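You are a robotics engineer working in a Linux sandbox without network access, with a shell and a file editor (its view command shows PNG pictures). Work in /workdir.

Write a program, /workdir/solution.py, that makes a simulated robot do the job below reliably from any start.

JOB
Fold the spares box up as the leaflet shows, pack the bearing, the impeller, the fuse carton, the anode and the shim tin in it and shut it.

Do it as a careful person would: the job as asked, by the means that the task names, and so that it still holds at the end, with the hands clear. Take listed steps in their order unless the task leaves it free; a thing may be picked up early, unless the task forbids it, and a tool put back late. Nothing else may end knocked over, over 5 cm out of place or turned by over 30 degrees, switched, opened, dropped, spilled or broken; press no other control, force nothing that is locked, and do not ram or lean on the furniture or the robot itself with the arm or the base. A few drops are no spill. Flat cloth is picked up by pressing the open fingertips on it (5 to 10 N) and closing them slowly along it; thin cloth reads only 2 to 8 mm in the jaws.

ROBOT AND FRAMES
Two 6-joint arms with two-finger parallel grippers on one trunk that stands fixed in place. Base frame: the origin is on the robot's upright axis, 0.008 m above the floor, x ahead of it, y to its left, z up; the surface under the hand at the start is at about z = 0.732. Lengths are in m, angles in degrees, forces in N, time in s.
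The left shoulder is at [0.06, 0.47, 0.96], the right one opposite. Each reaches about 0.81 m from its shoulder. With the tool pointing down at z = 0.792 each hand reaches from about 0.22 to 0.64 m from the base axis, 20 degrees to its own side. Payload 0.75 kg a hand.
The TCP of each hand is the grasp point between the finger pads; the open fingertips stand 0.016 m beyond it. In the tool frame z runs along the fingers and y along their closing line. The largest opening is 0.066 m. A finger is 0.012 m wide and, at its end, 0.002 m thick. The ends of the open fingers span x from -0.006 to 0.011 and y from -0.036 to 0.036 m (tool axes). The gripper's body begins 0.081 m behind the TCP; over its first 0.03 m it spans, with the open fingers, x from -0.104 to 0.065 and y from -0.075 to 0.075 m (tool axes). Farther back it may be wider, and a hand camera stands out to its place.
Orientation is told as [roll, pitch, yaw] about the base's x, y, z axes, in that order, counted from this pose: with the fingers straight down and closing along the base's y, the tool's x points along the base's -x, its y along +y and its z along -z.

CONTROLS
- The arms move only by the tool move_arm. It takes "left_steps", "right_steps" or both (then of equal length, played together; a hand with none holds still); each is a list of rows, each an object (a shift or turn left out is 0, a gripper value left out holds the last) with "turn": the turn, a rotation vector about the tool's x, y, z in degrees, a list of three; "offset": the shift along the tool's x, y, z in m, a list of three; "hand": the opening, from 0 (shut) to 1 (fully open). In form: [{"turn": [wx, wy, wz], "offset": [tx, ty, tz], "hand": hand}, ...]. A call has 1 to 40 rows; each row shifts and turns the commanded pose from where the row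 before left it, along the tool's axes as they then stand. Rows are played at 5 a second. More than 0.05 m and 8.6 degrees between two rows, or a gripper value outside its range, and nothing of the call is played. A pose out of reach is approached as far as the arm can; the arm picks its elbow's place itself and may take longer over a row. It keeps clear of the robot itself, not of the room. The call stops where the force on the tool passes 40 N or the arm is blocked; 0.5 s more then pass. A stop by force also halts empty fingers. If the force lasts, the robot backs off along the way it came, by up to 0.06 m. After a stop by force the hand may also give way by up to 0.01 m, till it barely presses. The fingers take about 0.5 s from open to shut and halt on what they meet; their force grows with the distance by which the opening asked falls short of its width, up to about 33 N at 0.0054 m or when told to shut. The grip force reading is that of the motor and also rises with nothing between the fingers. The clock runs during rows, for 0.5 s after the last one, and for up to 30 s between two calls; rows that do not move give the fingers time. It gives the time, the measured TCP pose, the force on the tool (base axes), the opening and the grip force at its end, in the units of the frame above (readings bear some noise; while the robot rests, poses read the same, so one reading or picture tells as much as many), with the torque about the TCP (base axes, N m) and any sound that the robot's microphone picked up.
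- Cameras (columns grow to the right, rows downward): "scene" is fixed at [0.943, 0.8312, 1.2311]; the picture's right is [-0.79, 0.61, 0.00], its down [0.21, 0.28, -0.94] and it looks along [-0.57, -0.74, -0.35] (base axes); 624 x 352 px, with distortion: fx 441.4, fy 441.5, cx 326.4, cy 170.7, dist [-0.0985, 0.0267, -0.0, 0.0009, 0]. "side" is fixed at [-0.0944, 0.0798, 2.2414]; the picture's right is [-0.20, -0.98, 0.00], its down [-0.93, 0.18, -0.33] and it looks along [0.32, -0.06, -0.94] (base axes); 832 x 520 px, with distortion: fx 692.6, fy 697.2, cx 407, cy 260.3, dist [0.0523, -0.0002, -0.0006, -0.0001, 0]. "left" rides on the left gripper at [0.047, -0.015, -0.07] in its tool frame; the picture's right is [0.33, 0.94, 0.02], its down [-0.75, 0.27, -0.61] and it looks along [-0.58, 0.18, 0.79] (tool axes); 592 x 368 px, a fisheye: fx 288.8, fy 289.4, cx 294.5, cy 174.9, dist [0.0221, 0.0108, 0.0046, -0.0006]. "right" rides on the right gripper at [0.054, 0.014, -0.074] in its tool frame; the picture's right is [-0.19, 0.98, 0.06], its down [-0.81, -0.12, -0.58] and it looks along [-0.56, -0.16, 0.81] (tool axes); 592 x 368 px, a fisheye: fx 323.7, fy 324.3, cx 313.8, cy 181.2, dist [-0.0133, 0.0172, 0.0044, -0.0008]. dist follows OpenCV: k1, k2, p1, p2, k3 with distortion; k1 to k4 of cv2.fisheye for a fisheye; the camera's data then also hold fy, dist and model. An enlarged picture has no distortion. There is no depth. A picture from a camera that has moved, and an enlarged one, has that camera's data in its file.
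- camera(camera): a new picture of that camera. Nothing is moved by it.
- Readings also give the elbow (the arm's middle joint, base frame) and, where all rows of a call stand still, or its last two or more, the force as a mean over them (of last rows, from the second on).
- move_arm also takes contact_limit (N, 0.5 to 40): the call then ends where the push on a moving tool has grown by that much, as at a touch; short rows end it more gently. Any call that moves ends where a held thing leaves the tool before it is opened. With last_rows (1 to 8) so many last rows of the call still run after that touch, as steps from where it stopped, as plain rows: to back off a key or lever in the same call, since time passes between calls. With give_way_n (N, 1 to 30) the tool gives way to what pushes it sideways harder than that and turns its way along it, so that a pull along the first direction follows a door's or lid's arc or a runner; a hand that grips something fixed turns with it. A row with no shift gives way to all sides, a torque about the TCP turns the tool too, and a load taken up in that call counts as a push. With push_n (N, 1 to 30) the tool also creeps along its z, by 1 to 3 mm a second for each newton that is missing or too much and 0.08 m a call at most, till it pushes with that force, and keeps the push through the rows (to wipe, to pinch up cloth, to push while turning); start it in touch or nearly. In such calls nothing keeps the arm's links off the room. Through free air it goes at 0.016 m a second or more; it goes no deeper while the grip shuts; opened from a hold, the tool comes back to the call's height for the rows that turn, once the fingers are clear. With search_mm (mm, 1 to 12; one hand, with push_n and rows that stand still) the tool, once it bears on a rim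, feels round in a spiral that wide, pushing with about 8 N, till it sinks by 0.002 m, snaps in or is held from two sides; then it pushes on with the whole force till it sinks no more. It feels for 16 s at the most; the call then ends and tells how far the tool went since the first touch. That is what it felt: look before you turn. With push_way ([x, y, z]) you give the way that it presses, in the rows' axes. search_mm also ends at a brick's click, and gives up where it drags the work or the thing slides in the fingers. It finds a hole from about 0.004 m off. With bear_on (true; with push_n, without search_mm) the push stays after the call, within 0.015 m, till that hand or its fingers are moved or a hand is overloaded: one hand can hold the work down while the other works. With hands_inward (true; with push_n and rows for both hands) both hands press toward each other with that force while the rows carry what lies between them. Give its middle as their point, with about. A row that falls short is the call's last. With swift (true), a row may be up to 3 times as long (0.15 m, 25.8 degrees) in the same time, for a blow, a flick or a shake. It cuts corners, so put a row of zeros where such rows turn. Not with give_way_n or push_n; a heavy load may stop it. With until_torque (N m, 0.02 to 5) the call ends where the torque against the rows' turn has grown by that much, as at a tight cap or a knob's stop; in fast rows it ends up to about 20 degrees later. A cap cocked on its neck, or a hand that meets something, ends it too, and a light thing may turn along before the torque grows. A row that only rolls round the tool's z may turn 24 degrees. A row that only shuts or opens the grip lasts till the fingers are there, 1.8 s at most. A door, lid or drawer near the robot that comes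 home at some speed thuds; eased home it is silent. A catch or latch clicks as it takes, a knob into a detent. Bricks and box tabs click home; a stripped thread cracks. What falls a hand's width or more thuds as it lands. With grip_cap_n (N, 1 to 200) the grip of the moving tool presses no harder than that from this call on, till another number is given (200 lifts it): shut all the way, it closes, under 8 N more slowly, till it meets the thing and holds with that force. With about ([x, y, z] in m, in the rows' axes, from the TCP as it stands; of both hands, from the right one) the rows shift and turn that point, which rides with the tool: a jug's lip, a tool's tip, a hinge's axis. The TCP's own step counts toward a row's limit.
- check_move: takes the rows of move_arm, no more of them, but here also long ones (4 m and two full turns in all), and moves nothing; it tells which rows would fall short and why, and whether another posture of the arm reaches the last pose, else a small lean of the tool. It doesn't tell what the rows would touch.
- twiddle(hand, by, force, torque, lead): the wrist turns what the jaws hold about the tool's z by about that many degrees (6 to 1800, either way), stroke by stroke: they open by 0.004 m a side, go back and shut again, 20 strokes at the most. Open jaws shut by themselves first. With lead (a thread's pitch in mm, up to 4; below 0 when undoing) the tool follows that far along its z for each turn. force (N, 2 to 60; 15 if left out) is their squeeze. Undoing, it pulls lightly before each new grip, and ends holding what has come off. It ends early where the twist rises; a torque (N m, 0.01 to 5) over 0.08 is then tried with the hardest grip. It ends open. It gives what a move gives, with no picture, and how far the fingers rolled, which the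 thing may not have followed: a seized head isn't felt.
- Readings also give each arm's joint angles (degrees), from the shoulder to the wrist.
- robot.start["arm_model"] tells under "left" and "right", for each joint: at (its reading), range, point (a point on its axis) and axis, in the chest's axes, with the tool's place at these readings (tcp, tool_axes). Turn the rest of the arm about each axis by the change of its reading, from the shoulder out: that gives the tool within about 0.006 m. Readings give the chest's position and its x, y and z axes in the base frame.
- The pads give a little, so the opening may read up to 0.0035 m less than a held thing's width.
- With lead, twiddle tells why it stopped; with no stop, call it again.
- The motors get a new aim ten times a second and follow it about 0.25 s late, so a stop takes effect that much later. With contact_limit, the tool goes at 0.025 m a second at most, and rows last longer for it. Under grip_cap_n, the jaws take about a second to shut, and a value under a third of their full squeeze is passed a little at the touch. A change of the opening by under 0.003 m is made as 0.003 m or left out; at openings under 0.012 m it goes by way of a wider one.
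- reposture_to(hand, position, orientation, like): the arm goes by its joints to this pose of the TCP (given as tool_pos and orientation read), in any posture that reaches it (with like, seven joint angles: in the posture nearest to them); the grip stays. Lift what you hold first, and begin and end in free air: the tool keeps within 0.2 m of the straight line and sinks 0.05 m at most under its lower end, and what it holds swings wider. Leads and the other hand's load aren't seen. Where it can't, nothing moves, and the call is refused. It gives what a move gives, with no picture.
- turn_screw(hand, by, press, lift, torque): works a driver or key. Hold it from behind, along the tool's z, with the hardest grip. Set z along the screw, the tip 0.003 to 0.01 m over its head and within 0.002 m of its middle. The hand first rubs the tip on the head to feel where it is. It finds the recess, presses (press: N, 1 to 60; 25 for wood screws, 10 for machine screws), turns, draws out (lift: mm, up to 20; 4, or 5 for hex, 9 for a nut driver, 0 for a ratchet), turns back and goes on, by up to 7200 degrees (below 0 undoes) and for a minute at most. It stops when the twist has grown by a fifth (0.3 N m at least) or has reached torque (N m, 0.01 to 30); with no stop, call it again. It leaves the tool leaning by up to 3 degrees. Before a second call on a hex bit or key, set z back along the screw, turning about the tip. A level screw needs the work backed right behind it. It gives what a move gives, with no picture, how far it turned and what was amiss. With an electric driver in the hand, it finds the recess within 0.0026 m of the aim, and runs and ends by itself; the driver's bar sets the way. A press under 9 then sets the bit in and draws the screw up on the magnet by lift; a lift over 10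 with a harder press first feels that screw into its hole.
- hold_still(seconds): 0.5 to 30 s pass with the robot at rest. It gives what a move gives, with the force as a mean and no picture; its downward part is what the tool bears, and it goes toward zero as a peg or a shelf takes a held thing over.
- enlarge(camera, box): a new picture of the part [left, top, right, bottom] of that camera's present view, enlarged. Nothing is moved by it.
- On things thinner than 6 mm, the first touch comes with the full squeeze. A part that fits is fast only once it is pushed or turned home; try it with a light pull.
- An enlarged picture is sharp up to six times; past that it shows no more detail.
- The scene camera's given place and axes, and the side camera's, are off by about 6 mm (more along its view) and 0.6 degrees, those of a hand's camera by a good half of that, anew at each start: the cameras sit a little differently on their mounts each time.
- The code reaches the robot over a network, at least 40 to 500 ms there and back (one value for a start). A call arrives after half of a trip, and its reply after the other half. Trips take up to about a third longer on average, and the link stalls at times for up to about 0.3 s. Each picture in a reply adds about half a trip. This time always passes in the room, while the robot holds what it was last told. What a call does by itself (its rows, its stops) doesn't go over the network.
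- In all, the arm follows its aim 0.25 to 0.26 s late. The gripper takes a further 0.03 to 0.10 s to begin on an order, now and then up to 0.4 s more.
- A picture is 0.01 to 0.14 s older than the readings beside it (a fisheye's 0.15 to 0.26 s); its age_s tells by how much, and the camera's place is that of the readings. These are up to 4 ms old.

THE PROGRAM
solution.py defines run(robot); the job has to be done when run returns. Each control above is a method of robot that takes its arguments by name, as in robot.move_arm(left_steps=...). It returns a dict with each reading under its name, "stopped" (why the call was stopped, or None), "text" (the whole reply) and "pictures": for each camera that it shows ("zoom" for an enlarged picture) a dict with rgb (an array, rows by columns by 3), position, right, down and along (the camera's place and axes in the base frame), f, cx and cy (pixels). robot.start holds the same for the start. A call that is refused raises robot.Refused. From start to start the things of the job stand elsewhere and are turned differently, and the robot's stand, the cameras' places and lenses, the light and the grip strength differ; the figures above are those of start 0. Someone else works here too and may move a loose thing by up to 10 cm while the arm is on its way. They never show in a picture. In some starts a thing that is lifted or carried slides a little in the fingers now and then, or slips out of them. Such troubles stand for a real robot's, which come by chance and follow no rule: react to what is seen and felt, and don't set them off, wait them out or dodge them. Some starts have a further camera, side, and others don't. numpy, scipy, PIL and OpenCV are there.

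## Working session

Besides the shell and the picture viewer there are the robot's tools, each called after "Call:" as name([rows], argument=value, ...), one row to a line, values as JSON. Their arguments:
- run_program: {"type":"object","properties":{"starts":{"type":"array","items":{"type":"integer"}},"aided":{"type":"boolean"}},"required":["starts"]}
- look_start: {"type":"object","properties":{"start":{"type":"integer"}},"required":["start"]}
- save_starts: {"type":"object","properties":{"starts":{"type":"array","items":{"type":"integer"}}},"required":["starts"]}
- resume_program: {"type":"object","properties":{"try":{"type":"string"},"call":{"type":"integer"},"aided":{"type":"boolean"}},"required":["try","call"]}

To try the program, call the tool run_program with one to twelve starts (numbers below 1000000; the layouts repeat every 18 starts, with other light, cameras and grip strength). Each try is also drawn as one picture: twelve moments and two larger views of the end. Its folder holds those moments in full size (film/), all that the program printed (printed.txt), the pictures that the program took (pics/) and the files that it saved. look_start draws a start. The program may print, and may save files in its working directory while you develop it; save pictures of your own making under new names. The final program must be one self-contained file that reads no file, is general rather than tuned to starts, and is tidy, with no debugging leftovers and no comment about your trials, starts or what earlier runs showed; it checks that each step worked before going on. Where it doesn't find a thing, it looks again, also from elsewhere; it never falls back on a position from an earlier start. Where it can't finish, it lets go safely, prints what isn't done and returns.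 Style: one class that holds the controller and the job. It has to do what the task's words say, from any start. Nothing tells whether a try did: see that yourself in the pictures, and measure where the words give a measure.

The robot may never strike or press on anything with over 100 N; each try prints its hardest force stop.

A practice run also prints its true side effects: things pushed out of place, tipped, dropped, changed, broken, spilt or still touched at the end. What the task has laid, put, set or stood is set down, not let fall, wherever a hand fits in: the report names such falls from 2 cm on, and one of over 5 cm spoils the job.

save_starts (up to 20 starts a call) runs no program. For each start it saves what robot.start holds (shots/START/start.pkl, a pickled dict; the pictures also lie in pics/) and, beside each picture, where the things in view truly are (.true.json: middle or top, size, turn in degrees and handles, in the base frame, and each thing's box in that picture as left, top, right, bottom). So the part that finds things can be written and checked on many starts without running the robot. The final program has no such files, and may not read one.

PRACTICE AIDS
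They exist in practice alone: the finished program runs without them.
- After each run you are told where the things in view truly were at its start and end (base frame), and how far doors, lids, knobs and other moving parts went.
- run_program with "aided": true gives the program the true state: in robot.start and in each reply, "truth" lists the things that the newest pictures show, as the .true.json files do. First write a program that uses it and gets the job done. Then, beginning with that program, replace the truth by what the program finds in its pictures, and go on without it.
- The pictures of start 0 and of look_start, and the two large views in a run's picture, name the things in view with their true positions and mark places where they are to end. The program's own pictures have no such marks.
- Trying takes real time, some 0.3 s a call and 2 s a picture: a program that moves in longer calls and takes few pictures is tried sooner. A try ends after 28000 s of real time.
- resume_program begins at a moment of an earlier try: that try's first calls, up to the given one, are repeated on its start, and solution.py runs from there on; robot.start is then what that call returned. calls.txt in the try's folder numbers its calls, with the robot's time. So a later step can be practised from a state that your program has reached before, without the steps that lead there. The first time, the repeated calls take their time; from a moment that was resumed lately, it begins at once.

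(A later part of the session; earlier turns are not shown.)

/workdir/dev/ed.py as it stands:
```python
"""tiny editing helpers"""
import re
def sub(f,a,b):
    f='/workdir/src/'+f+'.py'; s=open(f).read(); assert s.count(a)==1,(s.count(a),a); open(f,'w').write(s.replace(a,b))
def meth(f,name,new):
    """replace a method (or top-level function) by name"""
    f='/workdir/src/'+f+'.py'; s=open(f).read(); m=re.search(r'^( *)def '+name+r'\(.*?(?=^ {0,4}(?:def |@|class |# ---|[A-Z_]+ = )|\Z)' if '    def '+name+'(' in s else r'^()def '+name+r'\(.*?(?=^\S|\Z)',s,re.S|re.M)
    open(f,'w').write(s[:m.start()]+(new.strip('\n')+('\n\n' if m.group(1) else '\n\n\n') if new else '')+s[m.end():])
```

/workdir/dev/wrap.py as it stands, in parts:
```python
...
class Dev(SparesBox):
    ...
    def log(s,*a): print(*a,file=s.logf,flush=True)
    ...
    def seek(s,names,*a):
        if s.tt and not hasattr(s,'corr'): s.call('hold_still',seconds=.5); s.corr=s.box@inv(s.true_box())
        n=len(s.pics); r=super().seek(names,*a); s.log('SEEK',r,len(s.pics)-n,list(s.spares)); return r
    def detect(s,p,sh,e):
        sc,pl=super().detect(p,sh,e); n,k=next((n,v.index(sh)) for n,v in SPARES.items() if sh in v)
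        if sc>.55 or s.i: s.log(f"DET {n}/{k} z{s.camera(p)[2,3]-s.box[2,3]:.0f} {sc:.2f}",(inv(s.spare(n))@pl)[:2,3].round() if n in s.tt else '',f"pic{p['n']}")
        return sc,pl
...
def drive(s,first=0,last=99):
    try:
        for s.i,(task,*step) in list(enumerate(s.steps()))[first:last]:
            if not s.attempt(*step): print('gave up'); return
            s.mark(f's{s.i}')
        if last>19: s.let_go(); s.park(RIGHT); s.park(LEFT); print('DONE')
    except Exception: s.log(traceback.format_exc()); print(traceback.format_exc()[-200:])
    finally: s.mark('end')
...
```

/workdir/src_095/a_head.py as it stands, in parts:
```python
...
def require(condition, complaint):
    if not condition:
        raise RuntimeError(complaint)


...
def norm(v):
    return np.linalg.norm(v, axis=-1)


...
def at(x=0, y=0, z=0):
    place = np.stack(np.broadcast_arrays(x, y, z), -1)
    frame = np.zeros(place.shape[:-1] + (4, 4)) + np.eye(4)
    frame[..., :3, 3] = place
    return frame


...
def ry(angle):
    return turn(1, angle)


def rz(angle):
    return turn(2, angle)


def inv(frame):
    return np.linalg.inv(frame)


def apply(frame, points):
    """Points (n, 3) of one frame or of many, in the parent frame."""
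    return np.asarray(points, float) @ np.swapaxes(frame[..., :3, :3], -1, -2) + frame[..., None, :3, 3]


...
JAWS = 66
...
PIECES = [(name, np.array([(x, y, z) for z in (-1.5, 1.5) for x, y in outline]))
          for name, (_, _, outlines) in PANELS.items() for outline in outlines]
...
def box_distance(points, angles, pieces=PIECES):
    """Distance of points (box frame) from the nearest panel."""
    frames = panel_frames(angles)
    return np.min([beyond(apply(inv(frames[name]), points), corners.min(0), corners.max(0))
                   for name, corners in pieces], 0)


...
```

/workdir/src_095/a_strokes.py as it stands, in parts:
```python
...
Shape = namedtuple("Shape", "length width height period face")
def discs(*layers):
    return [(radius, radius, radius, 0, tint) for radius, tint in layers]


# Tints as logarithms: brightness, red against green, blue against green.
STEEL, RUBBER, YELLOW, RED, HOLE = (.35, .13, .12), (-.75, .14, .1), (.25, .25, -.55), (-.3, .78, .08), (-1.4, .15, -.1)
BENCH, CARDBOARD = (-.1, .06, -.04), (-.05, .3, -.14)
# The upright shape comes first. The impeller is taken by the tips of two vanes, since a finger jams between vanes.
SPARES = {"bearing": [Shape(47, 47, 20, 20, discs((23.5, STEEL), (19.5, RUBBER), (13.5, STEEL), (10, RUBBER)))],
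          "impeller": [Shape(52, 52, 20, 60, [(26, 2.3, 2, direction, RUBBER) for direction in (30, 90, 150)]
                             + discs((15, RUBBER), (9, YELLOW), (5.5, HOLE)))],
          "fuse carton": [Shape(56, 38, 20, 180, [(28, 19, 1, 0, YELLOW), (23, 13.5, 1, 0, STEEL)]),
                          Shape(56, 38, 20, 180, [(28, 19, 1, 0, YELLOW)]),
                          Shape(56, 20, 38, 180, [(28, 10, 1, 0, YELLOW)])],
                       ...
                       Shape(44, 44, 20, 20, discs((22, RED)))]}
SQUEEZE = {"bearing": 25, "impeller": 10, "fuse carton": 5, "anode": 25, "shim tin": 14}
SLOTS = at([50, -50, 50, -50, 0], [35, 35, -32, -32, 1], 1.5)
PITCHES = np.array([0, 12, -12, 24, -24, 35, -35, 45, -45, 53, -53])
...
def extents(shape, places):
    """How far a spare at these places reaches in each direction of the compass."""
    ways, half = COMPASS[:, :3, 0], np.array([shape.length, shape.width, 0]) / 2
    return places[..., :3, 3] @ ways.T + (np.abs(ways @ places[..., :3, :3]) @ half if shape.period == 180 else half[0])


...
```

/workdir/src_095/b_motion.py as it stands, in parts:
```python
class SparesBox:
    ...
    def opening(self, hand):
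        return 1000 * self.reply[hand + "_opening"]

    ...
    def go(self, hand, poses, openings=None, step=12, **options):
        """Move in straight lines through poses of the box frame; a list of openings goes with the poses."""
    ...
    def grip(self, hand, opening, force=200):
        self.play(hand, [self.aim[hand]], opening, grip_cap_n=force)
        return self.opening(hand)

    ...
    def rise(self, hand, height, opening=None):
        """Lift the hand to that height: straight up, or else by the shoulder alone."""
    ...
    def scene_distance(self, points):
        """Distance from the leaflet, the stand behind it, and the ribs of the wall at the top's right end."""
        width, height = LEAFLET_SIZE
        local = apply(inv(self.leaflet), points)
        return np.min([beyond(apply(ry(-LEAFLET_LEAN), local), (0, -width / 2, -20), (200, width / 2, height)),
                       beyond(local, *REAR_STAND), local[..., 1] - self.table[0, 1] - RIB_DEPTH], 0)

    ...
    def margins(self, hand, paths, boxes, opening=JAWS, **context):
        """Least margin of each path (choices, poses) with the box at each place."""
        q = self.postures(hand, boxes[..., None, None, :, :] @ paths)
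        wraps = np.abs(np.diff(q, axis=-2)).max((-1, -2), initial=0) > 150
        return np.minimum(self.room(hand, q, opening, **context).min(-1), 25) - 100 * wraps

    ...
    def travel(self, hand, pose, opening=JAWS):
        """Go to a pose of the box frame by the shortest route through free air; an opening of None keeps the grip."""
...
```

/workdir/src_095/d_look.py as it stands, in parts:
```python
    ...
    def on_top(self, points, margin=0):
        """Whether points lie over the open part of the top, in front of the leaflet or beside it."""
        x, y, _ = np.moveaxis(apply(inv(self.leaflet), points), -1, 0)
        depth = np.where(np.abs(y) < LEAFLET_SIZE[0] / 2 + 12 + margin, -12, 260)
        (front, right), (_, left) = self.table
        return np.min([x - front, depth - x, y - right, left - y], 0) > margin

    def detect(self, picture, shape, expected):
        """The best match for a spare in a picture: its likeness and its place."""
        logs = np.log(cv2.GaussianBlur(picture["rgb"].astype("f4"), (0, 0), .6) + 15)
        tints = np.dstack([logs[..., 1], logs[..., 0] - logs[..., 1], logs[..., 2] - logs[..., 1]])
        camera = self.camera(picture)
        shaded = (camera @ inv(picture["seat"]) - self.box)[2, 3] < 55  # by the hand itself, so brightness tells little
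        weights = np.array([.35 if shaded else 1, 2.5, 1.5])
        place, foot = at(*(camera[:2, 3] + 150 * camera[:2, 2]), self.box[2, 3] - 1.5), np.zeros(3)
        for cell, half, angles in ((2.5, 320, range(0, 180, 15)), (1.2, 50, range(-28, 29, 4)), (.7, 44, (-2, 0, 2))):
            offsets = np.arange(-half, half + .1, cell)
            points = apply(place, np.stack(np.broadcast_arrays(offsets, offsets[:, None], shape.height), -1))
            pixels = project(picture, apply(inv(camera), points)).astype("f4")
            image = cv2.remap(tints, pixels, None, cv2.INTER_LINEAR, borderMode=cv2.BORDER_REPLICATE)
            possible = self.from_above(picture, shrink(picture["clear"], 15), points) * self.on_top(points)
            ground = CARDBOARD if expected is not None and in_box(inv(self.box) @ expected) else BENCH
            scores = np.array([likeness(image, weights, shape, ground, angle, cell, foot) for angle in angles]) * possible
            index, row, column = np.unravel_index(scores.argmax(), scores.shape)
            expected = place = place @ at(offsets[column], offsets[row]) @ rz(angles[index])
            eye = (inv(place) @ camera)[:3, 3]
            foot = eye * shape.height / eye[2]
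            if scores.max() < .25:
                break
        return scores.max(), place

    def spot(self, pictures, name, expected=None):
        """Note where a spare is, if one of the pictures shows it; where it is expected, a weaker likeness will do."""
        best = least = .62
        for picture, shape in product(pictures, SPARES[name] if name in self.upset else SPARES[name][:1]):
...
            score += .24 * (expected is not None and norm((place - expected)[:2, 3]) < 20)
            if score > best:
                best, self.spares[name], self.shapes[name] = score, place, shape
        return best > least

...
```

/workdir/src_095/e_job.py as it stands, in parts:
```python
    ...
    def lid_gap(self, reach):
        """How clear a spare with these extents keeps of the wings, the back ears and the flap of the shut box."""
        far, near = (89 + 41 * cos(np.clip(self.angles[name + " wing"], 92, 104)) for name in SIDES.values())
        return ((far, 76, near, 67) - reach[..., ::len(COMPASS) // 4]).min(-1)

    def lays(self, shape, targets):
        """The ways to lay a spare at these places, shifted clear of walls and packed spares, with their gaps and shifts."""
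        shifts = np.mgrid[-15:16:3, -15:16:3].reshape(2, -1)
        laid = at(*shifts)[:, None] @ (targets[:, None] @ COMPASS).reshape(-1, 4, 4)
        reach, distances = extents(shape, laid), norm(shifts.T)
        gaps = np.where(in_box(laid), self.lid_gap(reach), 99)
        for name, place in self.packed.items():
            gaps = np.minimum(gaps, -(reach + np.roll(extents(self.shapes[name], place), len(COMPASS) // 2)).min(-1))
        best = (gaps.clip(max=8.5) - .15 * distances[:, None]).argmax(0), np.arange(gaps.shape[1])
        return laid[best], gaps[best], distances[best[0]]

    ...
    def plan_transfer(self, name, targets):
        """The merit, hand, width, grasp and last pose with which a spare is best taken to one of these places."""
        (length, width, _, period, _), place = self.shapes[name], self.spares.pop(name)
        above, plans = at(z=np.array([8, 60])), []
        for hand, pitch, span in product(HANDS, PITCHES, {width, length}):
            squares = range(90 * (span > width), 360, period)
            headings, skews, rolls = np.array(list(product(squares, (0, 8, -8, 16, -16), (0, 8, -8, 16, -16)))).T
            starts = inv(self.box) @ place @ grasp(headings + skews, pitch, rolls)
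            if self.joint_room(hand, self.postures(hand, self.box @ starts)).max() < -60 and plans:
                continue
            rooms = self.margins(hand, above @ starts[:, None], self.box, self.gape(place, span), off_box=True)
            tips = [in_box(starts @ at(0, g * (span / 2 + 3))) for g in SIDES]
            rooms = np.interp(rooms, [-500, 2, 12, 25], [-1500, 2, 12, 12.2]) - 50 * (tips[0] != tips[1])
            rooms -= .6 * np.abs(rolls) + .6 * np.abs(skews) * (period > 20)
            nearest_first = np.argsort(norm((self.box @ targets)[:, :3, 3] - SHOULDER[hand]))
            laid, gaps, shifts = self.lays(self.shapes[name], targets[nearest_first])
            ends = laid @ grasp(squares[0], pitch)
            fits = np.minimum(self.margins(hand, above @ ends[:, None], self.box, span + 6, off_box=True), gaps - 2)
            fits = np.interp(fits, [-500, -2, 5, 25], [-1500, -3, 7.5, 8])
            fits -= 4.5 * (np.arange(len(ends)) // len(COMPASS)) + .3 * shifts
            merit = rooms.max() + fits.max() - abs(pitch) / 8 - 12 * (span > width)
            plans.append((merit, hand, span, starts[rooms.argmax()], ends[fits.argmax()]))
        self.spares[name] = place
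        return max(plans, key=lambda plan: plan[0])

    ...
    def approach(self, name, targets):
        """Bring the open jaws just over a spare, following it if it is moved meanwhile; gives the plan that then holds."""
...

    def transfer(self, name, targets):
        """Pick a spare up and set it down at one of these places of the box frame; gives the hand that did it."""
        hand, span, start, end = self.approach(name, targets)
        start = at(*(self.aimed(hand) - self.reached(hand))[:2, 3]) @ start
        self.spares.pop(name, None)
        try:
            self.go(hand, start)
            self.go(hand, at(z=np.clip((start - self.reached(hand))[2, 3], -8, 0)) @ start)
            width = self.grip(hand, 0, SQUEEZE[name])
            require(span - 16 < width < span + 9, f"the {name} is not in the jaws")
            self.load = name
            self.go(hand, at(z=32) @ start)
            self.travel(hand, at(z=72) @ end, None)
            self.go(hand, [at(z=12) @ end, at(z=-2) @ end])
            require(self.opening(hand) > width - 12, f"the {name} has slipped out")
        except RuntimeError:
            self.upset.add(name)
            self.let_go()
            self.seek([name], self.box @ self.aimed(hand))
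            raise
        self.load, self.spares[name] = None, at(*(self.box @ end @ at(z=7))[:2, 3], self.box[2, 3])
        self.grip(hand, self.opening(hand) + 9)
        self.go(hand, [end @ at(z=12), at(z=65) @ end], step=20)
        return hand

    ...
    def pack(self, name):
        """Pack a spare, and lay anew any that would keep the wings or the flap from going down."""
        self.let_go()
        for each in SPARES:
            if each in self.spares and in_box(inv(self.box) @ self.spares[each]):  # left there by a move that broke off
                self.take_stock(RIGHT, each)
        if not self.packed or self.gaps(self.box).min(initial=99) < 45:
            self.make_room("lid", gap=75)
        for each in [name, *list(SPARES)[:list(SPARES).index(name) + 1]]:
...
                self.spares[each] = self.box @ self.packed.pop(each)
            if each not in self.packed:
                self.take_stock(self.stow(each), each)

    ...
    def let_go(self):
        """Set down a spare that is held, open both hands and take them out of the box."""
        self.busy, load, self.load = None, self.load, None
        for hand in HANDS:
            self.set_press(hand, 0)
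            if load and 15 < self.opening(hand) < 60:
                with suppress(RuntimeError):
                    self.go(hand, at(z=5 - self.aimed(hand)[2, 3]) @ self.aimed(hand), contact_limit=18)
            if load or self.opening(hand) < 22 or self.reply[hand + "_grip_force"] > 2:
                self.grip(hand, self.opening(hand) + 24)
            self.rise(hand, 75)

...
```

View /tmp/m.png

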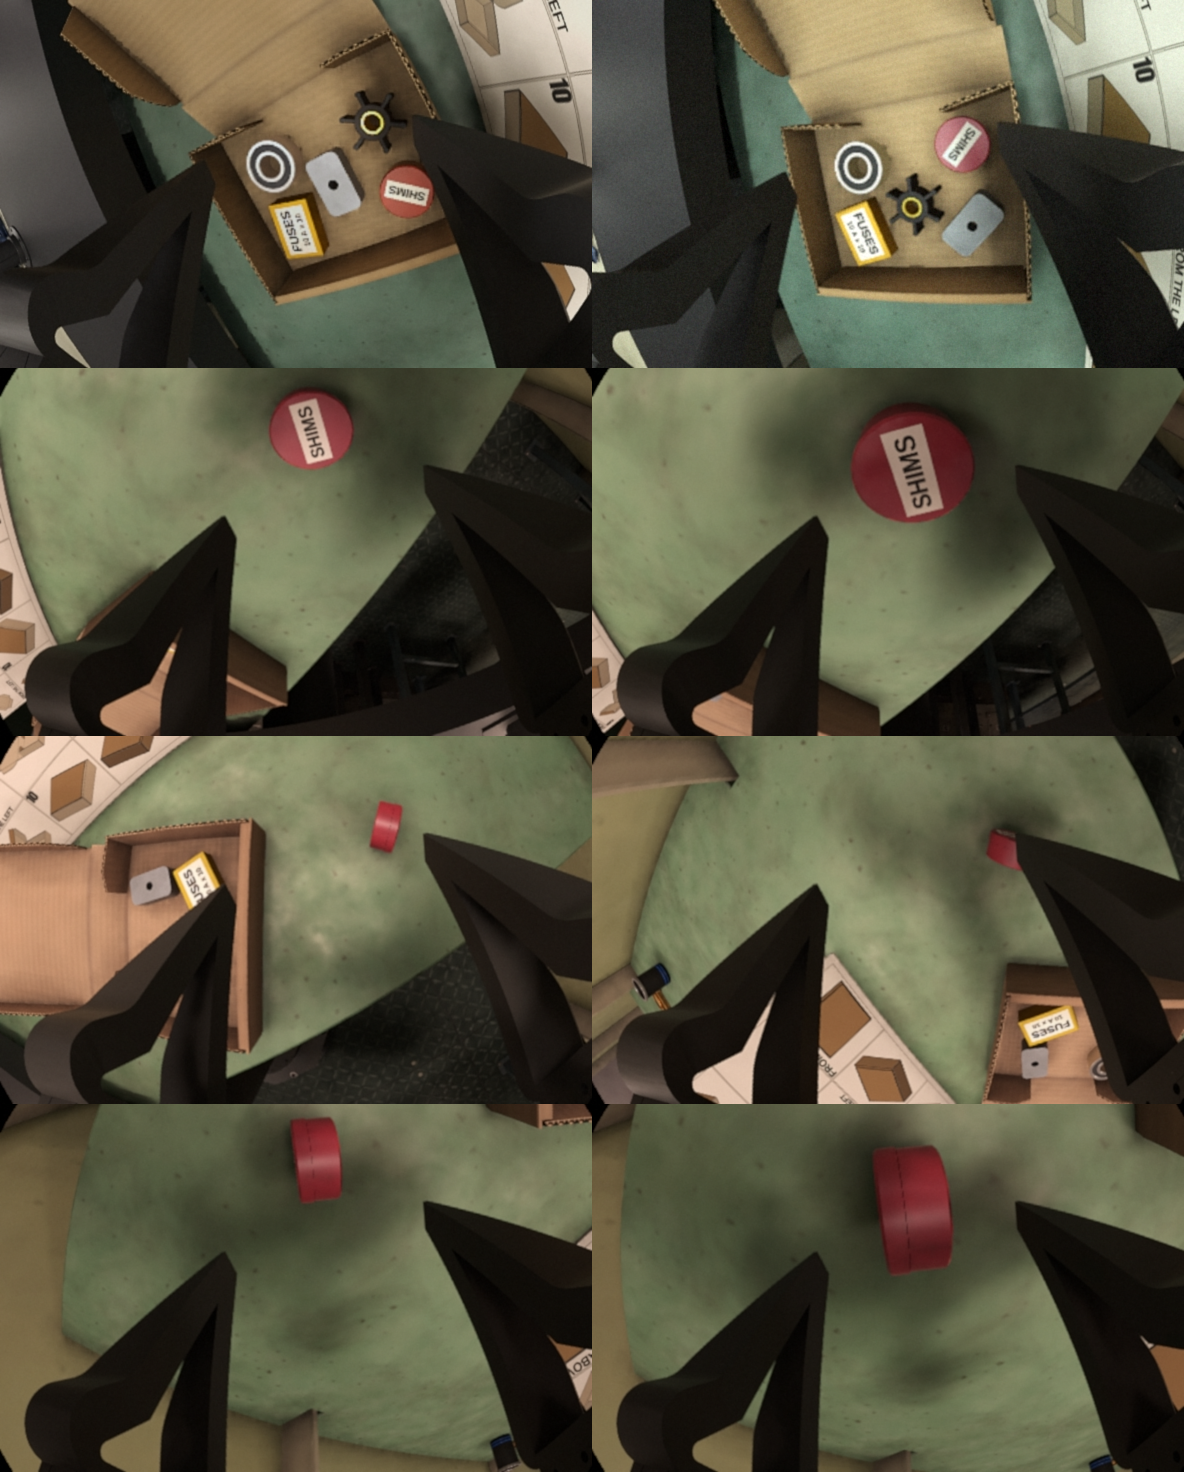

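```bash
cd /workdir && python3 - <<'E'
import sys; sys.path.insert(0,'dev')
from ed import *
import re
f='/workdir/src/a_strokes.py'; s=open(f).read()
a=s.index('SPARES = {"bearing"'); b=s.index('SQUEEZE = ')
s=s[:a]+'''SPARES = {"bearing": [Shape(47, 47, 20, 20, discs((23.5, STEEL), (19.5, RUBBER), (13.5, STEEL), (10, RUBBER))),
                      block(44, 20, 44, STEEL)],
          "impeller": [Shape(52, 52, 20, 60, [(26, 2.3, 2, direction, RUBBER) for direction in (30, 90, 150)]
                             + discs((15, RUBBER), (9, YELLOW), (5.5, HOLE))), block(46, 20, 42, RUBBER)],
          "fuse carton": [Shape(56, 38, 20, 180, [(28, 19, 1, 0, YELLOW), (23, 13.5, 1, 0, STEEL)]),
                          block(56, 38, 20, YELLOW), block(56, 20, 38, YELLOW), block(38, 20, 56, YELLOW)],
          "anode": [Shape(52, 30, 20, 180, [(26, 15, 5, 0, STEEL)] + discs((4, HOLE))),
                    block(52, 18, 30, STEEL), block(30, 18, 52, STEEL)],
          "shim tin": [Shape(44, 44, 20, 20, discs((22, RED)) + [(17.5, 7.5, 1, 0, STEEL)]),
                       Shape(44, 44, 20, 20, discs((22, RED))), block(41, 20, 41, RED)]}
HEADROOM = 40  # the tallest that a spare may stand in the box
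'''+s[b:]
open(f,'w').write(s)
sub('a_strokes','''# Tints as logarithms''','''def block(length, width, height, tint):
    return Shape(length, width, height, 180, [(length / 2, width / 2, 1, 0, tint)])


# Tints as logarithms''')
sub('e_job','''(length, width, _, period, _), place''','''(length, width, height, period, _), place''')
sub('e_job','''product(HANDS, PITCHES, {width, length}):''','''product(HANDS, PITCHES, {width} if height > HEADROOM else {width, length}):''')
sub('e_job','''    def transfer(self, name, targets):''','''    def topple(self, hand, name, start):
        """Tip a spare that has landed on its edge over onto its face, to the side that has more room."""
        place = self.spares.pop(name)
        landings = place @ at(0, np.array([38, -38]))
        middles = landings[:, :3, 3] + (0, 0, 15)
        room = np.min([box_distance(apply(inv(self.box), middles), self.angles, PIECES[1:]), self.scene_distance(middles),
                       self.spare_distance(middles, name), 999 * self.on_top(middles, 40)], 0)
        landing, over = landings[room.argmax()], at(z=self.shapes[name].height - 15) @ start
        self.spares[name], self.shapes[name] = landing, SPARES[name][0]
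        self.go(hand, [over, at(*(inv(self.box) @ (landing - place))[:2, 3]) @ over], step=5)
        self.rise(hand, 75)

    def transfer(self, name, targets):''')
sub('e_job','''        hand, span, start, end = self.approach(name, targets)
''','''        hand, span, start, end = self.approach(name, targets)
        if self.shapes[name].height > HEADROOM:
            self.topple(hand, name, start)
            hand, span, start, end = self.approach(name, targets)
            require(self.shapes[name].height <= HEADROOM, f"the {name} still stands on its edge")
''')
sub('e_job','''            if each in self.packed and self.lid_gap(extents(self.shapes[each], self.packed[each])) < 0:
''','''            if each in self.packed and self.bars_lid(each):
''')
sub('e_job','''    def lays(self, shape, targets):''','''    def bars_lid(self, name):
        return self.shapes[name].height > HEADROOM or self.lid_gap(extents(self.shapes[name], self.packed[name])) < 0

    def lays(self, shape, targets):''')
sub('e_job','lay anew any that would keep the wings or the flap from going down','lay anew any that would keep the lid from going down')
sub('e_job','''            if load and 15 < self.opening(hand) < 60:
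''','''            squeezing = self.reply[hand + "_grip_force"] > 2
            if load and squeezing and 15 < self.opening(hand) < 60:
''')
sub('e_job','''if load or self.opening(hand) < 22 or self.reply[hand + "_grip_force"] > 2:''','''if load or squeezing or self.opening(hand) < 22:''')
sub('d_look','''    def detect(self, picture, shape, expected):''','''    def spare_distance(self, points, name):
        """How far points are, seen from above, from all spares but that one."""
        places = {**self.spares, **{other: self.box @ place for other, place in self.packed.items()}}
        distances = [norm(points[..., :2] - place[:2, 3]) - 25 for other, place in places.items() if other != name]
        return np.min([np.full(points.shape[:-1], 999), *distances], 0)

    def detect(self, picture, name, shape, expected):''')
sub('d_look','''            ground = CARDBOARD''','''            if shape is not SPARES[name][0]:  # a plain face is easily taken for a part of another spare
                possible = possible * (self.spare_distance(points, name) > 5)
            ground = CARDBOARD''')
sub('d_look','self.detect(picture, shape, expected)','self.detect(picture, name, shape, expected)')
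E
sed -i 's/def detect(s,p,sh,e):/def detect(s,p,n,sh,e):/; s/super().detect(p,sh,e)/super().detect(p,n,sh,e)/' dev/wrap.py; python3 build.py; grep "MARK s12" runs/094_start*/log.txt
cat > solution.py <<'E'
import sys; sys.path.insert(0,'/workdir/dev')
from wrap import *
class Edge(Dev):
    def upend(s,name):
        """stand a spare on its edge where it lies"""
        h,span,st,end=s.approach(name,SLOTS); place=inv(s.box)@s.spares.pop(name); sh=s.shapes[name]; s.rise(h,80)
        P=[]; R=sh.length/2*(.92 if name=='impeller' else 1)
        for hd in range(0,360,sh.period):
            for p0,p1 in((-45,45),(45,-45),(-35,50),(50,-35)):
                g=lambda p,z:place@at(z=z)@rz(hd)@ry(p)@at(z=-6)
                P.append([g(p0,60),g(p0,11),g(p0,38),g(0,38),g(p1,38),g(p1,R),g(p1,R)@at(z=45),at(z=40)@g(p1,R)@at(z=45)])
        P=np.array(P); m=s.margins(h,P,s.box,JAWS,off_box=True); s.log('UPEND',name,m.max()); P=P[m.argmax()]
        s.spares[name]=s.box@place
        if m.max()<-3: return
        s.travel(h,P[0]); s.go(h,P[1]); w=s.grip(h,0,SQUEEZE[name]); s.go(h,P[2:6]); s.grip(h,66); s.go(h,P[6:])
        s.upset.add(name); s.spares.pop(name); s.seek([name],s.box@place); s.log('STANDS',name,s.tt[name]['centre'],s.tt[name]['tilt'],s.shapes[name][:3])
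    done=()
    def stow(s,name):
        if name not in s.done: s.done+=(name,); s.upend(name)
        return super().stow(name)
def run(robot): drive(Edge(robot,'/workdir/runs/094_start37/s12.pkl'),13,18)
E
```

```text
runs/094_start37/log.txt:MARK s12 440 t=1351 real=1489
runs/094_start38/log.txt:MARK s12 487 t=1473 real=1593
runs/094_start51/log.txt:MARK s12 417 t=1150 real=1301
runs/094_start53/log.txt:MARK s12 478 t=1295 real=1452
```

```bash
cd /workdir && cat solution.py | head -120 && wc -l src/*.py && ls
```

```text
import sys; sys.path.insert(0,'/workdir/dev')
from wrap import *
class Edge(Dev):
    def upend(s,name):
        """stand a spare on its edge where it lies"""
        h,span,st,end=s.approach(name,SLOTS); place=inv(s.box)@s.spares.pop(name); sh=s.shapes[name]; s.rise(h,80)
        P=[]; R=sh.length/2*(.92 if name=='impeller' else 1)
        for hd in range(0,360,sh.period):
            for p0,p1 in((-45,45),(45,-45),(-35,50),(50,-35)):
                g=lambda p,z:place@at(z=z)@rz(hd)@ry(p)@at(z=-6)
                P.append([g(p0,60),g(p0,11),g(p0,38),g(0,38),g(p1,38),g(p1,R),g(p1,R)@at(z=45),at(z=40)@g(p1,R)@at(z=45)])
        P=np.array(P); m=s.margins(h,P,s.box,JAWS,off_box=True); s.log('UPEND',name,m.max()); P=P[m.argmax()]
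        s.spares[name]=s.box@place
        if m.max()<-3: return
        s.travel(h,P[0]); s.go(h,P[1]); w=s.grip(h,0,SQUEEZE[name]); s.go(h,P[2:6]); s.grip(h,66); s.go(h,P[6:])
        s.upset.add(name); s.spares.pop(name); s.seek([name],s.box@place); s.log('STANDS',name,s.tt[name]['centre'],s.tt[name]['tilt'],s.shapes[name][:3])
    done=()
    def stow(s,name):
        if name not in s.done: s.done+=(name,); s.upend(name)
        return super().stow(name)
def run(robot): drive(Edge(robot,'/workdir/runs/094_start37/s12.pkl'),13,18)
   385 src/a_head.py
   307 src/a_strokes.py
   251 src/b_motion.py
   245 src/c_see.py
   160 src/d_look.py
   669 src/e_job.py
  2017 total
__pycache__
build.py
dev
main.py
main_092.py
pics
runs
shots
solution.py
solution_073.py
solution_092.py
solution_095.py
src
src_092
src_095
start0
```

```bash
cd /workdir && diff -r src_095 src | head -400
```

```text
diff -r src_095/a_strokes.py src/a_strokes.py
242a243,246
> def block(length, width, height, tint):
>     return Shape(length, width, height, 180, [(length / 2, width / 2, 1, 0, tint)])
> 
> 
247c251,252
< SPARES = {"bearing": [Shape(47, 47, 20, 20, discs((23.5, STEEL), (19.5, RUBBER), (13.5, STEEL), (10, RUBBER)))],
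---
> SPARES = {"bearing": [Shape(47, 47, 20, 20, discs((23.5, STEEL), (19.5, RUBBER), (13.5, STEEL), (10, RUBBER))),
>                       block(44, 20, 44, STEEL)],
249c254
<                              + discs((15, RUBBER), (9, YELLOW), (5.5, HOLE)))],
---
>                              + discs((15, RUBBER), (9, YELLOW), (5.5, HOLE))), block(46, 20, 42, RUBBER)],
251,253c256,258
<                           Shape(56, 38, 20, 180, [(28, 19, 1, 0, YELLOW)]),
<                           Shape(56, 20, 38, 180, [(28, 10, 1, 0, YELLOW)])],
<           "anode": [Shape(52, 30, 20, 180, [(26, 15, 5, 0, STEEL)] + discs((4, HOLE)))],
---
>                           block(56, 38, 20, YELLOW), block(56, 20, 38, YELLOW), block(38, 20, 56, YELLOW)],
>           "anode": [Shape(52, 30, 20, 180, [(26, 15, 5, 0, STEEL)] + discs((4, HOLE))),
>                     block(52, 18, 30, STEEL), block(30, 18, 52, STEEL)],
255c260,261
<                        Shape(44, 44, 20, 20, discs((22, RED)))]}
---
>                        Shape(44, 44, 20, 20, discs((22, RED))), block(41, 20, 41, RED)]}
> HEADROOM = 40  # the tallest that a spare may stand in the box
diff -r src_095/d_look.py src/d_look.py
97c97,103
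<     def detect(self, picture, shape, expected):
---
>     def spare_distance(self, points, name):
>         """How far points are, seen from above, from all spares but that one."""
>         places = {**self.spares, **{other: self.box @ place for other, place in self.packed.items()}}
>         distances = [norm(points[..., :2] - place[:2, 3]) - 25 for other, place in places.items() if other != name]
>         return np.min([np.full(points.shape[:-1], 999), *distances], 0)
> 
>     def detect(self, picture, name, shape, expected):
110a117,118
>             if shape is not SPARES[name][0]:  # a plain face is easily taken for a part of another spare
>                 possible = possible * (self.spare_distance(points, name) > 5)
125c133
<             score, place = self.detect(picture, shape, expected)
---
>             score, place = self.detect(picture, name, shape, expected)
diff -r src_095/e_job.py src/e_job.py
401a402,404
>     def bars_lid(self, name):
>         return self.shapes[name].height > HEADROOM or self.lid_gap(extents(self.shapes[name], self.packed[name])) < 0
> 
419c422
<         (length, width, _, period, _), place = self.shapes[name], self.spares.pop(name)
---
>         (length, width, height, period, _), place = self.shapes[name], self.spares.pop(name)
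421c424
<         for hand, pitch, span in product(HANDS, PITCHES, {width, length}):
---
>         for hand, pitch, span in product(HANDS, PITCHES, {width} if height > HEADROOM else {width, length}):
486a490,501
>     def topple(self, hand, name, start):
>         """Tip a spare that has landed on its edge over onto its face, to the side that has more room."""
>         place = self.spares.pop(name)
>         landings = place @ at(0, np.array([38, -38]))
>         middles = landings[:, :3, 3] + (0, 0, 15)
>         room = np.min([box_distance(apply(inv(self.box), middles), self.angles, PIECES[1:]), self.scene_distance(middles),
>                        self.spare_distance(middles, name), 999 * self.on_top(middles, 40)], 0)
>         landing, over = landings[room.argmax()], at(z=self.shapes[name].height - 15) @ start
>         self.spares[name], self.shapes[name] = landing, SPARES[name][0]
>         self.go(hand, [over, at(*(inv(self.box) @ (landing - place))[:2, 3]) @ over], step=5)
>         self.rise(hand, 75)
> 
489a505,508
>         if self.shapes[name].height > HEADROOM:
>             self.topple(hand, name, start)
>             hand, span, start, end = self.approach(name, targets)
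>             require(self.shapes[name].height <= HEADROOM, f"the {name} still stands on its edge")
534c553
<         """Pack a spare, and lay anew any that would keep the wings or the flap from going down."""
---
>         """Pack a spare, and lay anew any that would keep the lid from going down."""
542c561
<             if each in self.packed and self.lid_gap(extents(self.shapes[each], self.packed[each])) < 0:
---
>             if each in self.packed and self.bars_lid(each):
596c615,616
<             if load and 15 < self.opening(hand) < 60:
---
>             squeezing = self.reply[hand + "_grip_force"] > 2
>             if load and squeezing and 15 < self.opening(hand) < 60:
599c619
<             if load or self.opening(hand) < 22 or self.reply[hand + "_grip_force"] > 2:
---
>             if load or squeezing or self.opening(hand) < 22:
```

```bash
cd /workdir && sed -n 385,669p src/e_job.py
```

```text
        self.travel(LEFT, path[0], 45)
        self.go(LEFT, path[1], step=20)
        self.take_sheet()
        self.go(LEFT, path[2:-1])
        self.grip(LEFT, 26)
        self.go(LEFT, path[-1], step=20)
        self.rise(RIGHT, 75)
        self.look_at_lid({"flap": 53})
        require(self.angles["flap"] > 38, "the flap has not stayed in")

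    # ------------------------------------------------------------ packing and shutting

    def lid_gap(self, reach):
        """How clear a spare with these extents keeps of the wings, the back ears and the flap of the shut box."""
        far, near = (89 + 41 * cos(np.clip(self.angles[name + " wing"], 92, 104)) for name in SIDES.values())
        return ((far, 76, near, 67) - reach[..., ::len(COMPASS) // 4]).min(-1)

    def bars_lid(self, name):
        return self.shapes[name].height > HEADROOM or self.lid_gap(extents(self.shapes[name], self.packed[name])) < 0

    def lays(self, shape, targets):
        """The ways to lay a spare at these places, shifted clear of walls and packed spares, with their gaps and shifts."""
        shifts = np.mgrid[-15:16:3, -15:16:3].reshape(2, -1)
        laid = at(*shifts)[:, None] @ (targets[:, None] @ COMPASS).reshape(-1, 4, 4)
        reach, distances = extents(shape, laid), norm(shifts.T)
        gaps = np.where(in_box(laid), self.lid_gap(reach), 99)
        for name, place in self.packed.items():
            gaps = np.minimum(gaps, -(reach + np.roll(extents(self.shapes[name], place), len(COMPASS) // 2)).min(-1))
        best = (gaps.clip(max=8.5) - .15 * distances[:, None]).argmax(0), np.arange(gaps.shape[1])
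        return laid[best], gaps[best], distances[best[0]]

    def gape(self, place, span):
        """How wide the jaws open to take a spare; less so in the box, where the walls are near."""
        return min(span + (14 if in_box(inv(self.box) @ place) else 26), JAWS)

    def plan_transfer(self, name, targets):
        """The merit, hand, width, grasp and last pose with which a spare is best taken to one of these places."""
        (length, width, height, period, _), place = self.shapes[name], self.spares.pop(name)
        above, plans = at(z=np.array([8, 60])), []
        for hand, pitch, span in product(HANDS, PITCHES, {width} if height > HEADROOM else {width, length}):
            squares = range(90 * (span > width), 360, period)
            headings, skews, rolls = np.array(list(product(squares, (0, 8, -8, 16, -16), (0, 8, -8, 16, -16)))).T
            starts = inv(self.box) @ place @ grasp(headings + skews, pitch, rolls)
            if self.joint_room(hand, self.postures(hand, self.box @ starts)).max() < -60 and plans:
                continue
            rooms = self.margins(hand, above @ starts[:, None], self.box, self.gape(place, span), off_box=True)
            tips = [in_box(starts @ at(0, g * (span / 2 + 3))) for g in SIDES]
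            rooms = np.interp(rooms, [-500, 2, 12, 25], [-1500, 2, 12, 12.2]) - 50 * (tips[0] != tips[1])
            rooms -= .6 * np.abs(rolls) + .6 * np.abs(skews) * (period > 20)
            nearest_first = np.argsort(norm((self.box @ targets)[:, :3, 3] - SHOULDER[hand]))
            laid, gaps, shifts = self.lays(self.shapes[name], targets[nearest_first])
            ends = laid @ grasp(squares[0], pitch)
            fits = np.minimum(self.margins(hand, above @ ends[:, None], self.box, span + 6, off_box=True), gaps - 2)
            fits = np.interp(fits, [-500, -2, 5, 25], [-1500, -3, 7.5, 8])
            fits -= 4.5 * (np.arange(len(ends)) // len(COMPASS)) + .3 * shifts
            merit = rooms.max() + fits.max() - abs(pitch) / 8 - 12 * (span > width)
            plans.append((merit, hand, span, starts[rooms.argmax()], ends[fits.argmax()]))
        self.spares[name] = place
        return max(plans, key=lambda plan: plan[0])

    def lookout(self, hand, start):
        """A pose short of a grasp, tilted if need be, from which the camera looks down on the spare."""
        poses = at(z=12) @ start @ ry([0, 14, -14]) @ at(z=70)
        heights = (poses @ self.lenses[hand]["seat"])[:, 2, 3]
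        merits = np.minimum(self.merits(hand, poses[:, None], self.box, off_box=True), (heights - 100) / 3)
        return poses[merits.clip(max=0).argmax()]

    def follow(self, picture, name, start):
        """The grasp corrected by what a picture shows of the spare, or None if that is no longer there."""
        place, shape = self.spares.pop(name), self.shapes[name]
        if not self.spot([picture], name, place) or self.shapes[name][:3] != shape[:3]:
            return None
        shift, own = inv(place) @ self.spares[name], inv(self.box) @ place
        angle = ((yaw(shift) + shape.period / 2) % shape.period - shape.period / 2) * (shape.period > 20)
        if norm(shift[:3, 3]) > 10 or abs(angle) > 10:
            return None
        if self.camera(picture)[2, 3] - self.box[2, 3] < 80:  # too flat a view to measure by
            return start
        return own @ at(*shift[:3, 3]) @ rz(angle) @ inv(own) @ start

    def approach(self, name, targets):
        """Bring the open jaws just over a spare, following it if it is moved meanwhile; gives the plan that then holds."""
        place, missed = self.box, []
        for _ in range(5):
            require(name in self.spares or self.seek([name], place), f"the {name} is not to be seen")
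            _, hand, span, start, end = self.plan_transfer(name, targets)
            self.park(OTHER[hand])
            self.travel(hand, self.lookout(hand, start))
            place, picture = self.spares[name], self.label(self.snap(hand))
            for other, known in self.spares.items():
                if other != name and norm((known - place)[:2, 3]) < 180:
                    self.spot([picture], other, known)
            start = self.follow(picture, name, start)
            if start is not None:
                place = self.spares[name]
                self.go(hand, at(z=self.shapes[name].height + 6) @ start, self.gape(place, span), step=20, grip_cap_n=200)
                closer = self.follow(self.label(self.snap(hand)), name, start)
                if closer is not None:
                    return hand, span, closer, end
                if any(norm((place - earlier)[:2, 3]) < 6 for earlier in missed):
                    return hand, span, start, end  # it has not moved; the hand's shadow hides it
                missed.append(place)
            self.rise(hand, 75)
        raise RuntimeError(f"the {name} does not stay in sight")

    def topple(self, hand, name, start):
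        """Tip a spare that has landed on its edge over onto its face, to the side that has more room."""
        place = self.spares.pop(name)
        landings = place @ at(0, np.array([38, -38]))
        middles = landings[:, :3, 3] + (0, 0, 15)
        room = np.min([box_distance(apply(inv(self.box), middles), self.angles, PIECES[1:]), self.scene_distance(middles),
                       self.spare_distance(middles, name), 999 * self.on_top(middles, 40)], 0)
        landing, over = landings[room.argmax()], at(z=self.shapes[name].height - 15) @ start
        self.spares[name], self.shapes[name] = landing, SPARES[name][0]
        self.go(hand, [over, at(*(inv(self.box) @ (landing - place))[:2, 3]) @ over], step=5)
        self.rise(hand, 75)

    def transfer(self, name, targets):
        """Pick a spare up and set it down at one of these places of the box frame; gives the hand that did it."""
        hand, span, start, end = self.approach(name, targets)
        if self.shapes[name].height > HEADROOM:
            self.topple(hand, name, start)
            hand, span, start, end = self.approach(name, targets)
            require(self.shapes[name].height <= HEADROOM, f"the {name} still stands on its edge")
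        start = at(*(self.aimed(hand) - self.reached(hand))[:2, 3]) @ start
        self.spares.pop(name, None)
        try:
            self.go(hand, start)
            self.go(hand, at(z=np.clip((start - self.reached(hand))[2, 3], -8, 0)) @ start)
            width = self.grip(hand, 0, SQUEEZE[name])
            require(span - 16 < width < span + 9, f"the {name} is not in the jaws")
            self.load = name
            self.go(hand, at(z=32) @ start)
            self.travel(hand, at(z=72) @ end, None)
            self.go(hand, [at(z=12) @ end, at(z=-2) @ end])
            require(self.opening(hand) > width - 12, f"the {name} has slipped out")
        except RuntimeError:
            self.upset.add(name)
            self.let_go()
            self.seek([name], self.box @ self.aimed(hand))
            raise
        self.load, self.spares[name] = None, at(*(self.box @ end @ at(z=7))[:2, 3], self.box[2, 3])
        self.grip(hand, self.opening(hand) + 9)
        self.go(hand, [end @ at(z=12), at(z=65) @ end], step=20)
        return hand

    def stow(self, name):
        """Lay a spare in a free place of the box; gives the hand that did it."""
        taken = [norm((SLOTS - place)[:, :2, 3]).argmin() for place in self.packed.values()]
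        count = len(SLOTS) - (SPARES[name][0].length > 54)  # the last one, in the middle, is tight for a long spare
        targets = SLOTS[[slot for slot in range(count) if slot not in taken] or [-1]]
        if name in self.spares and self.plan_transfer(name, targets)[0] < -10:
            self.set_aside(name, self.box)  # no grasp that reaches it where it lies has room in the box
        return self.transfer(name, targets)

    def take_stock(self, hand, name):
        """See that a spare is in the box, and note how everything in there now lies."""
        pictures = self.look(hand)
        require(self.spot(pictures, name, self.spares[name]) or self.seek([name], self.box), f"the {name} is not to be seen")
        for other, place in self.packed.items():
            self.spot(pictures, other, self.box @ place)
        for each, place in list(self.spares.items()):
            self.packed.pop(each, None)
            if in_box(inv(self.box) @ place):
                self.packed[each] = inv(self.box) @ self.spares.pop(each)
        require(name in self.packed, f"the {name} is not in the box")

    def pack(self, name):
        """Pack a spare, and lay anew any that would keep the lid from going down."""
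        self.let_go()
        for each in SPARES:
            if each in self.spares and in_box(inv(self.box) @ self.spares[each]):  # left there by a move that broke off
                self.take_stock(RIGHT, each)
        if not self.packed or self.gaps(self.box).min(initial=99) < 45:
            self.make_room("lid", gap=75)
        for each in [name, *list(SPARES)[:list(SPARES).index(name) + 1]]:
            if each in self.packed and self.bars_lid(each):
                self.spares[each] = self.box @ self.packed.pop(each)
            if each not in self.packed:
                self.take_stock(self.stow(each), each)

    def shut(self):
        if self.angles["back wall"] + self.angles["lid"] < 168:
            self.begin("lid", "back wall", "flap")
            self.seat_tabs()  # carrying the box by its front wall draws them up a little
            self.tip_lid()
            self.tuck_flap()
        above, on = self.choose(RIGHT, LID_PAT)
        self.travel(RIGHT, above)
        self.go(RIGHT, on)
        self.rise(RIGHT, 110)
        self.look(RIGHT, SHUT)
        require(self.angles["back wall"] + self.angles["lid"] > 177.5, "the lid has not stayed down")

    def tip_lid(self):
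        """The left hand brings the lid over the box and stays there, while the right one keeps the box from sliding."""
        push, back = self.choose(LEFT, lid_push(), 30), self.choose(RIGHT, BACKSTOP)
        self.travel(RIGHT, back[0])
        self.go(RIGHT, back[1])
        self.travel(LEFT, push[0], 0)
        self.angles.update(AJAR)
        self.go(LEFT, push[1:], np.interp(LID_PUSH[1:, 0], [30, 70], [0, JAWS]), grip_cap_n=200)
        self.go(RIGHT, back[0], step=20)

    def tuck_flap(self):
        tuck, openings = flap_tuck()
        self.busy, self.angles["back wall"] = LEFT, 90
        try:
            self.look(RIGHT, {"flap": self.angles["flap"], "lid": 58})
            require(self.angles["back wall"] + self.angles["lid"] > 130, "the lid has not come over")
            tuck = self.choose(RIGHT, tuck, 45)
            self.travel(RIGHT, tuck[0], openings[0])
            self.go(RIGHT, tuck[1:6], openings[1:6], step=5, grip_cap_n=200)
            self.go(LEFT, at(0, 4) @ self.aimed(LEFT))  # the back wall leans back, so the flap clears the front one
            self.go(RIGHT, tuck[6:], openings[6:], step=5)
        finally:
            self.busy = None
            self.angles.update(AJAR)
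            self.go(LEFT, at(0, [20, 110], [40, 70]) @ self.aimed(LEFT))
        self.rise(RIGHT, 110)
        self.look(RIGHT, SHUT)
        require(self.angles["back wall"] + self.angles["lid"] > 168, "the flap has not gone in")

    # ------------------------------------------------------------ the job

    def let_go(self):
        """Set down a spare that is held, open both hands and take them out of the box."""
        self.busy, load, self.load = None, self.load, None
        for hand in HANDS:
            self.set_press(hand, 0)
            squeezing = self.reply[hand + "_grip_force"] > 2
            if load and squeezing and 15 < self.opening(hand) < 60:
                with suppress(RuntimeError):
                    self.go(hand, at(z=5 - self.aimed(hand)[2, 3]) @ self.aimed(hand), contact_limit=18)
            if load or squeezing or self.opening(hand) < 22:
                self.grip(hand, self.opening(hand) + 24)
            self.rise(hand, 75)

    def steps(self):
        """What is to be done, and how."""
        def both(task, step, *hand):
            return [(task.format(name), step, g, *hand) for g, name in SIDES.items()]

        return [("find the blank", self.fetch_blank),
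                *both("fold up the {} side", self.fold_side),
                *both("fold in the {} front ear", self.fold_ear, RIGHT),
                ("raise the front wall", self.raise_front_wall),
                ("roll the front wall over and lock its tabs", self.lock_front_wall),
                *both("fold in the {} back ear", self.fold_ear, LEFT),
                ("raise the back wall", self.raise_back_wall),
                *both("fold in the {} wing", self.fold_wing),
                ("fold in the flap", self.fold_flap),
                *[("pack the " + name, self.pack, name) for name in SPARES],
                ("shut the lid", self.shut)]

    def attempt(self, step, *arguments):
        """Try a step a few times, looking at the box anew after each failure."""
        for retry in range(5):
            try:
                if retry:
                    self.let_go()
                if retry and self.surveyed:
                    self.look(LEFT if "lid" in self.loose else RIGHT)
                self.loose = []
                step(*arguments)
                return True
            except (RuntimeError, self.robot.Refused) as trouble:
                self.report(trouble)
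        return False

    def report(self, trouble):
        print("Trouble:", trouble)

    def work(self):
        steps = self.steps()
        while steps and self.attempt(*steps[0][1:]):
            steps.pop(0)
        for action in (self.let_go, lambda: self.park(RIGHT), lambda: self.park(LEFT)):
            self.attempt(action)
        print("Not done: " + "; ".join(step[0] for step in steps) if steps else "The box is packed and shut.")


def run(robot):
    SparesBox(robot).work()
```

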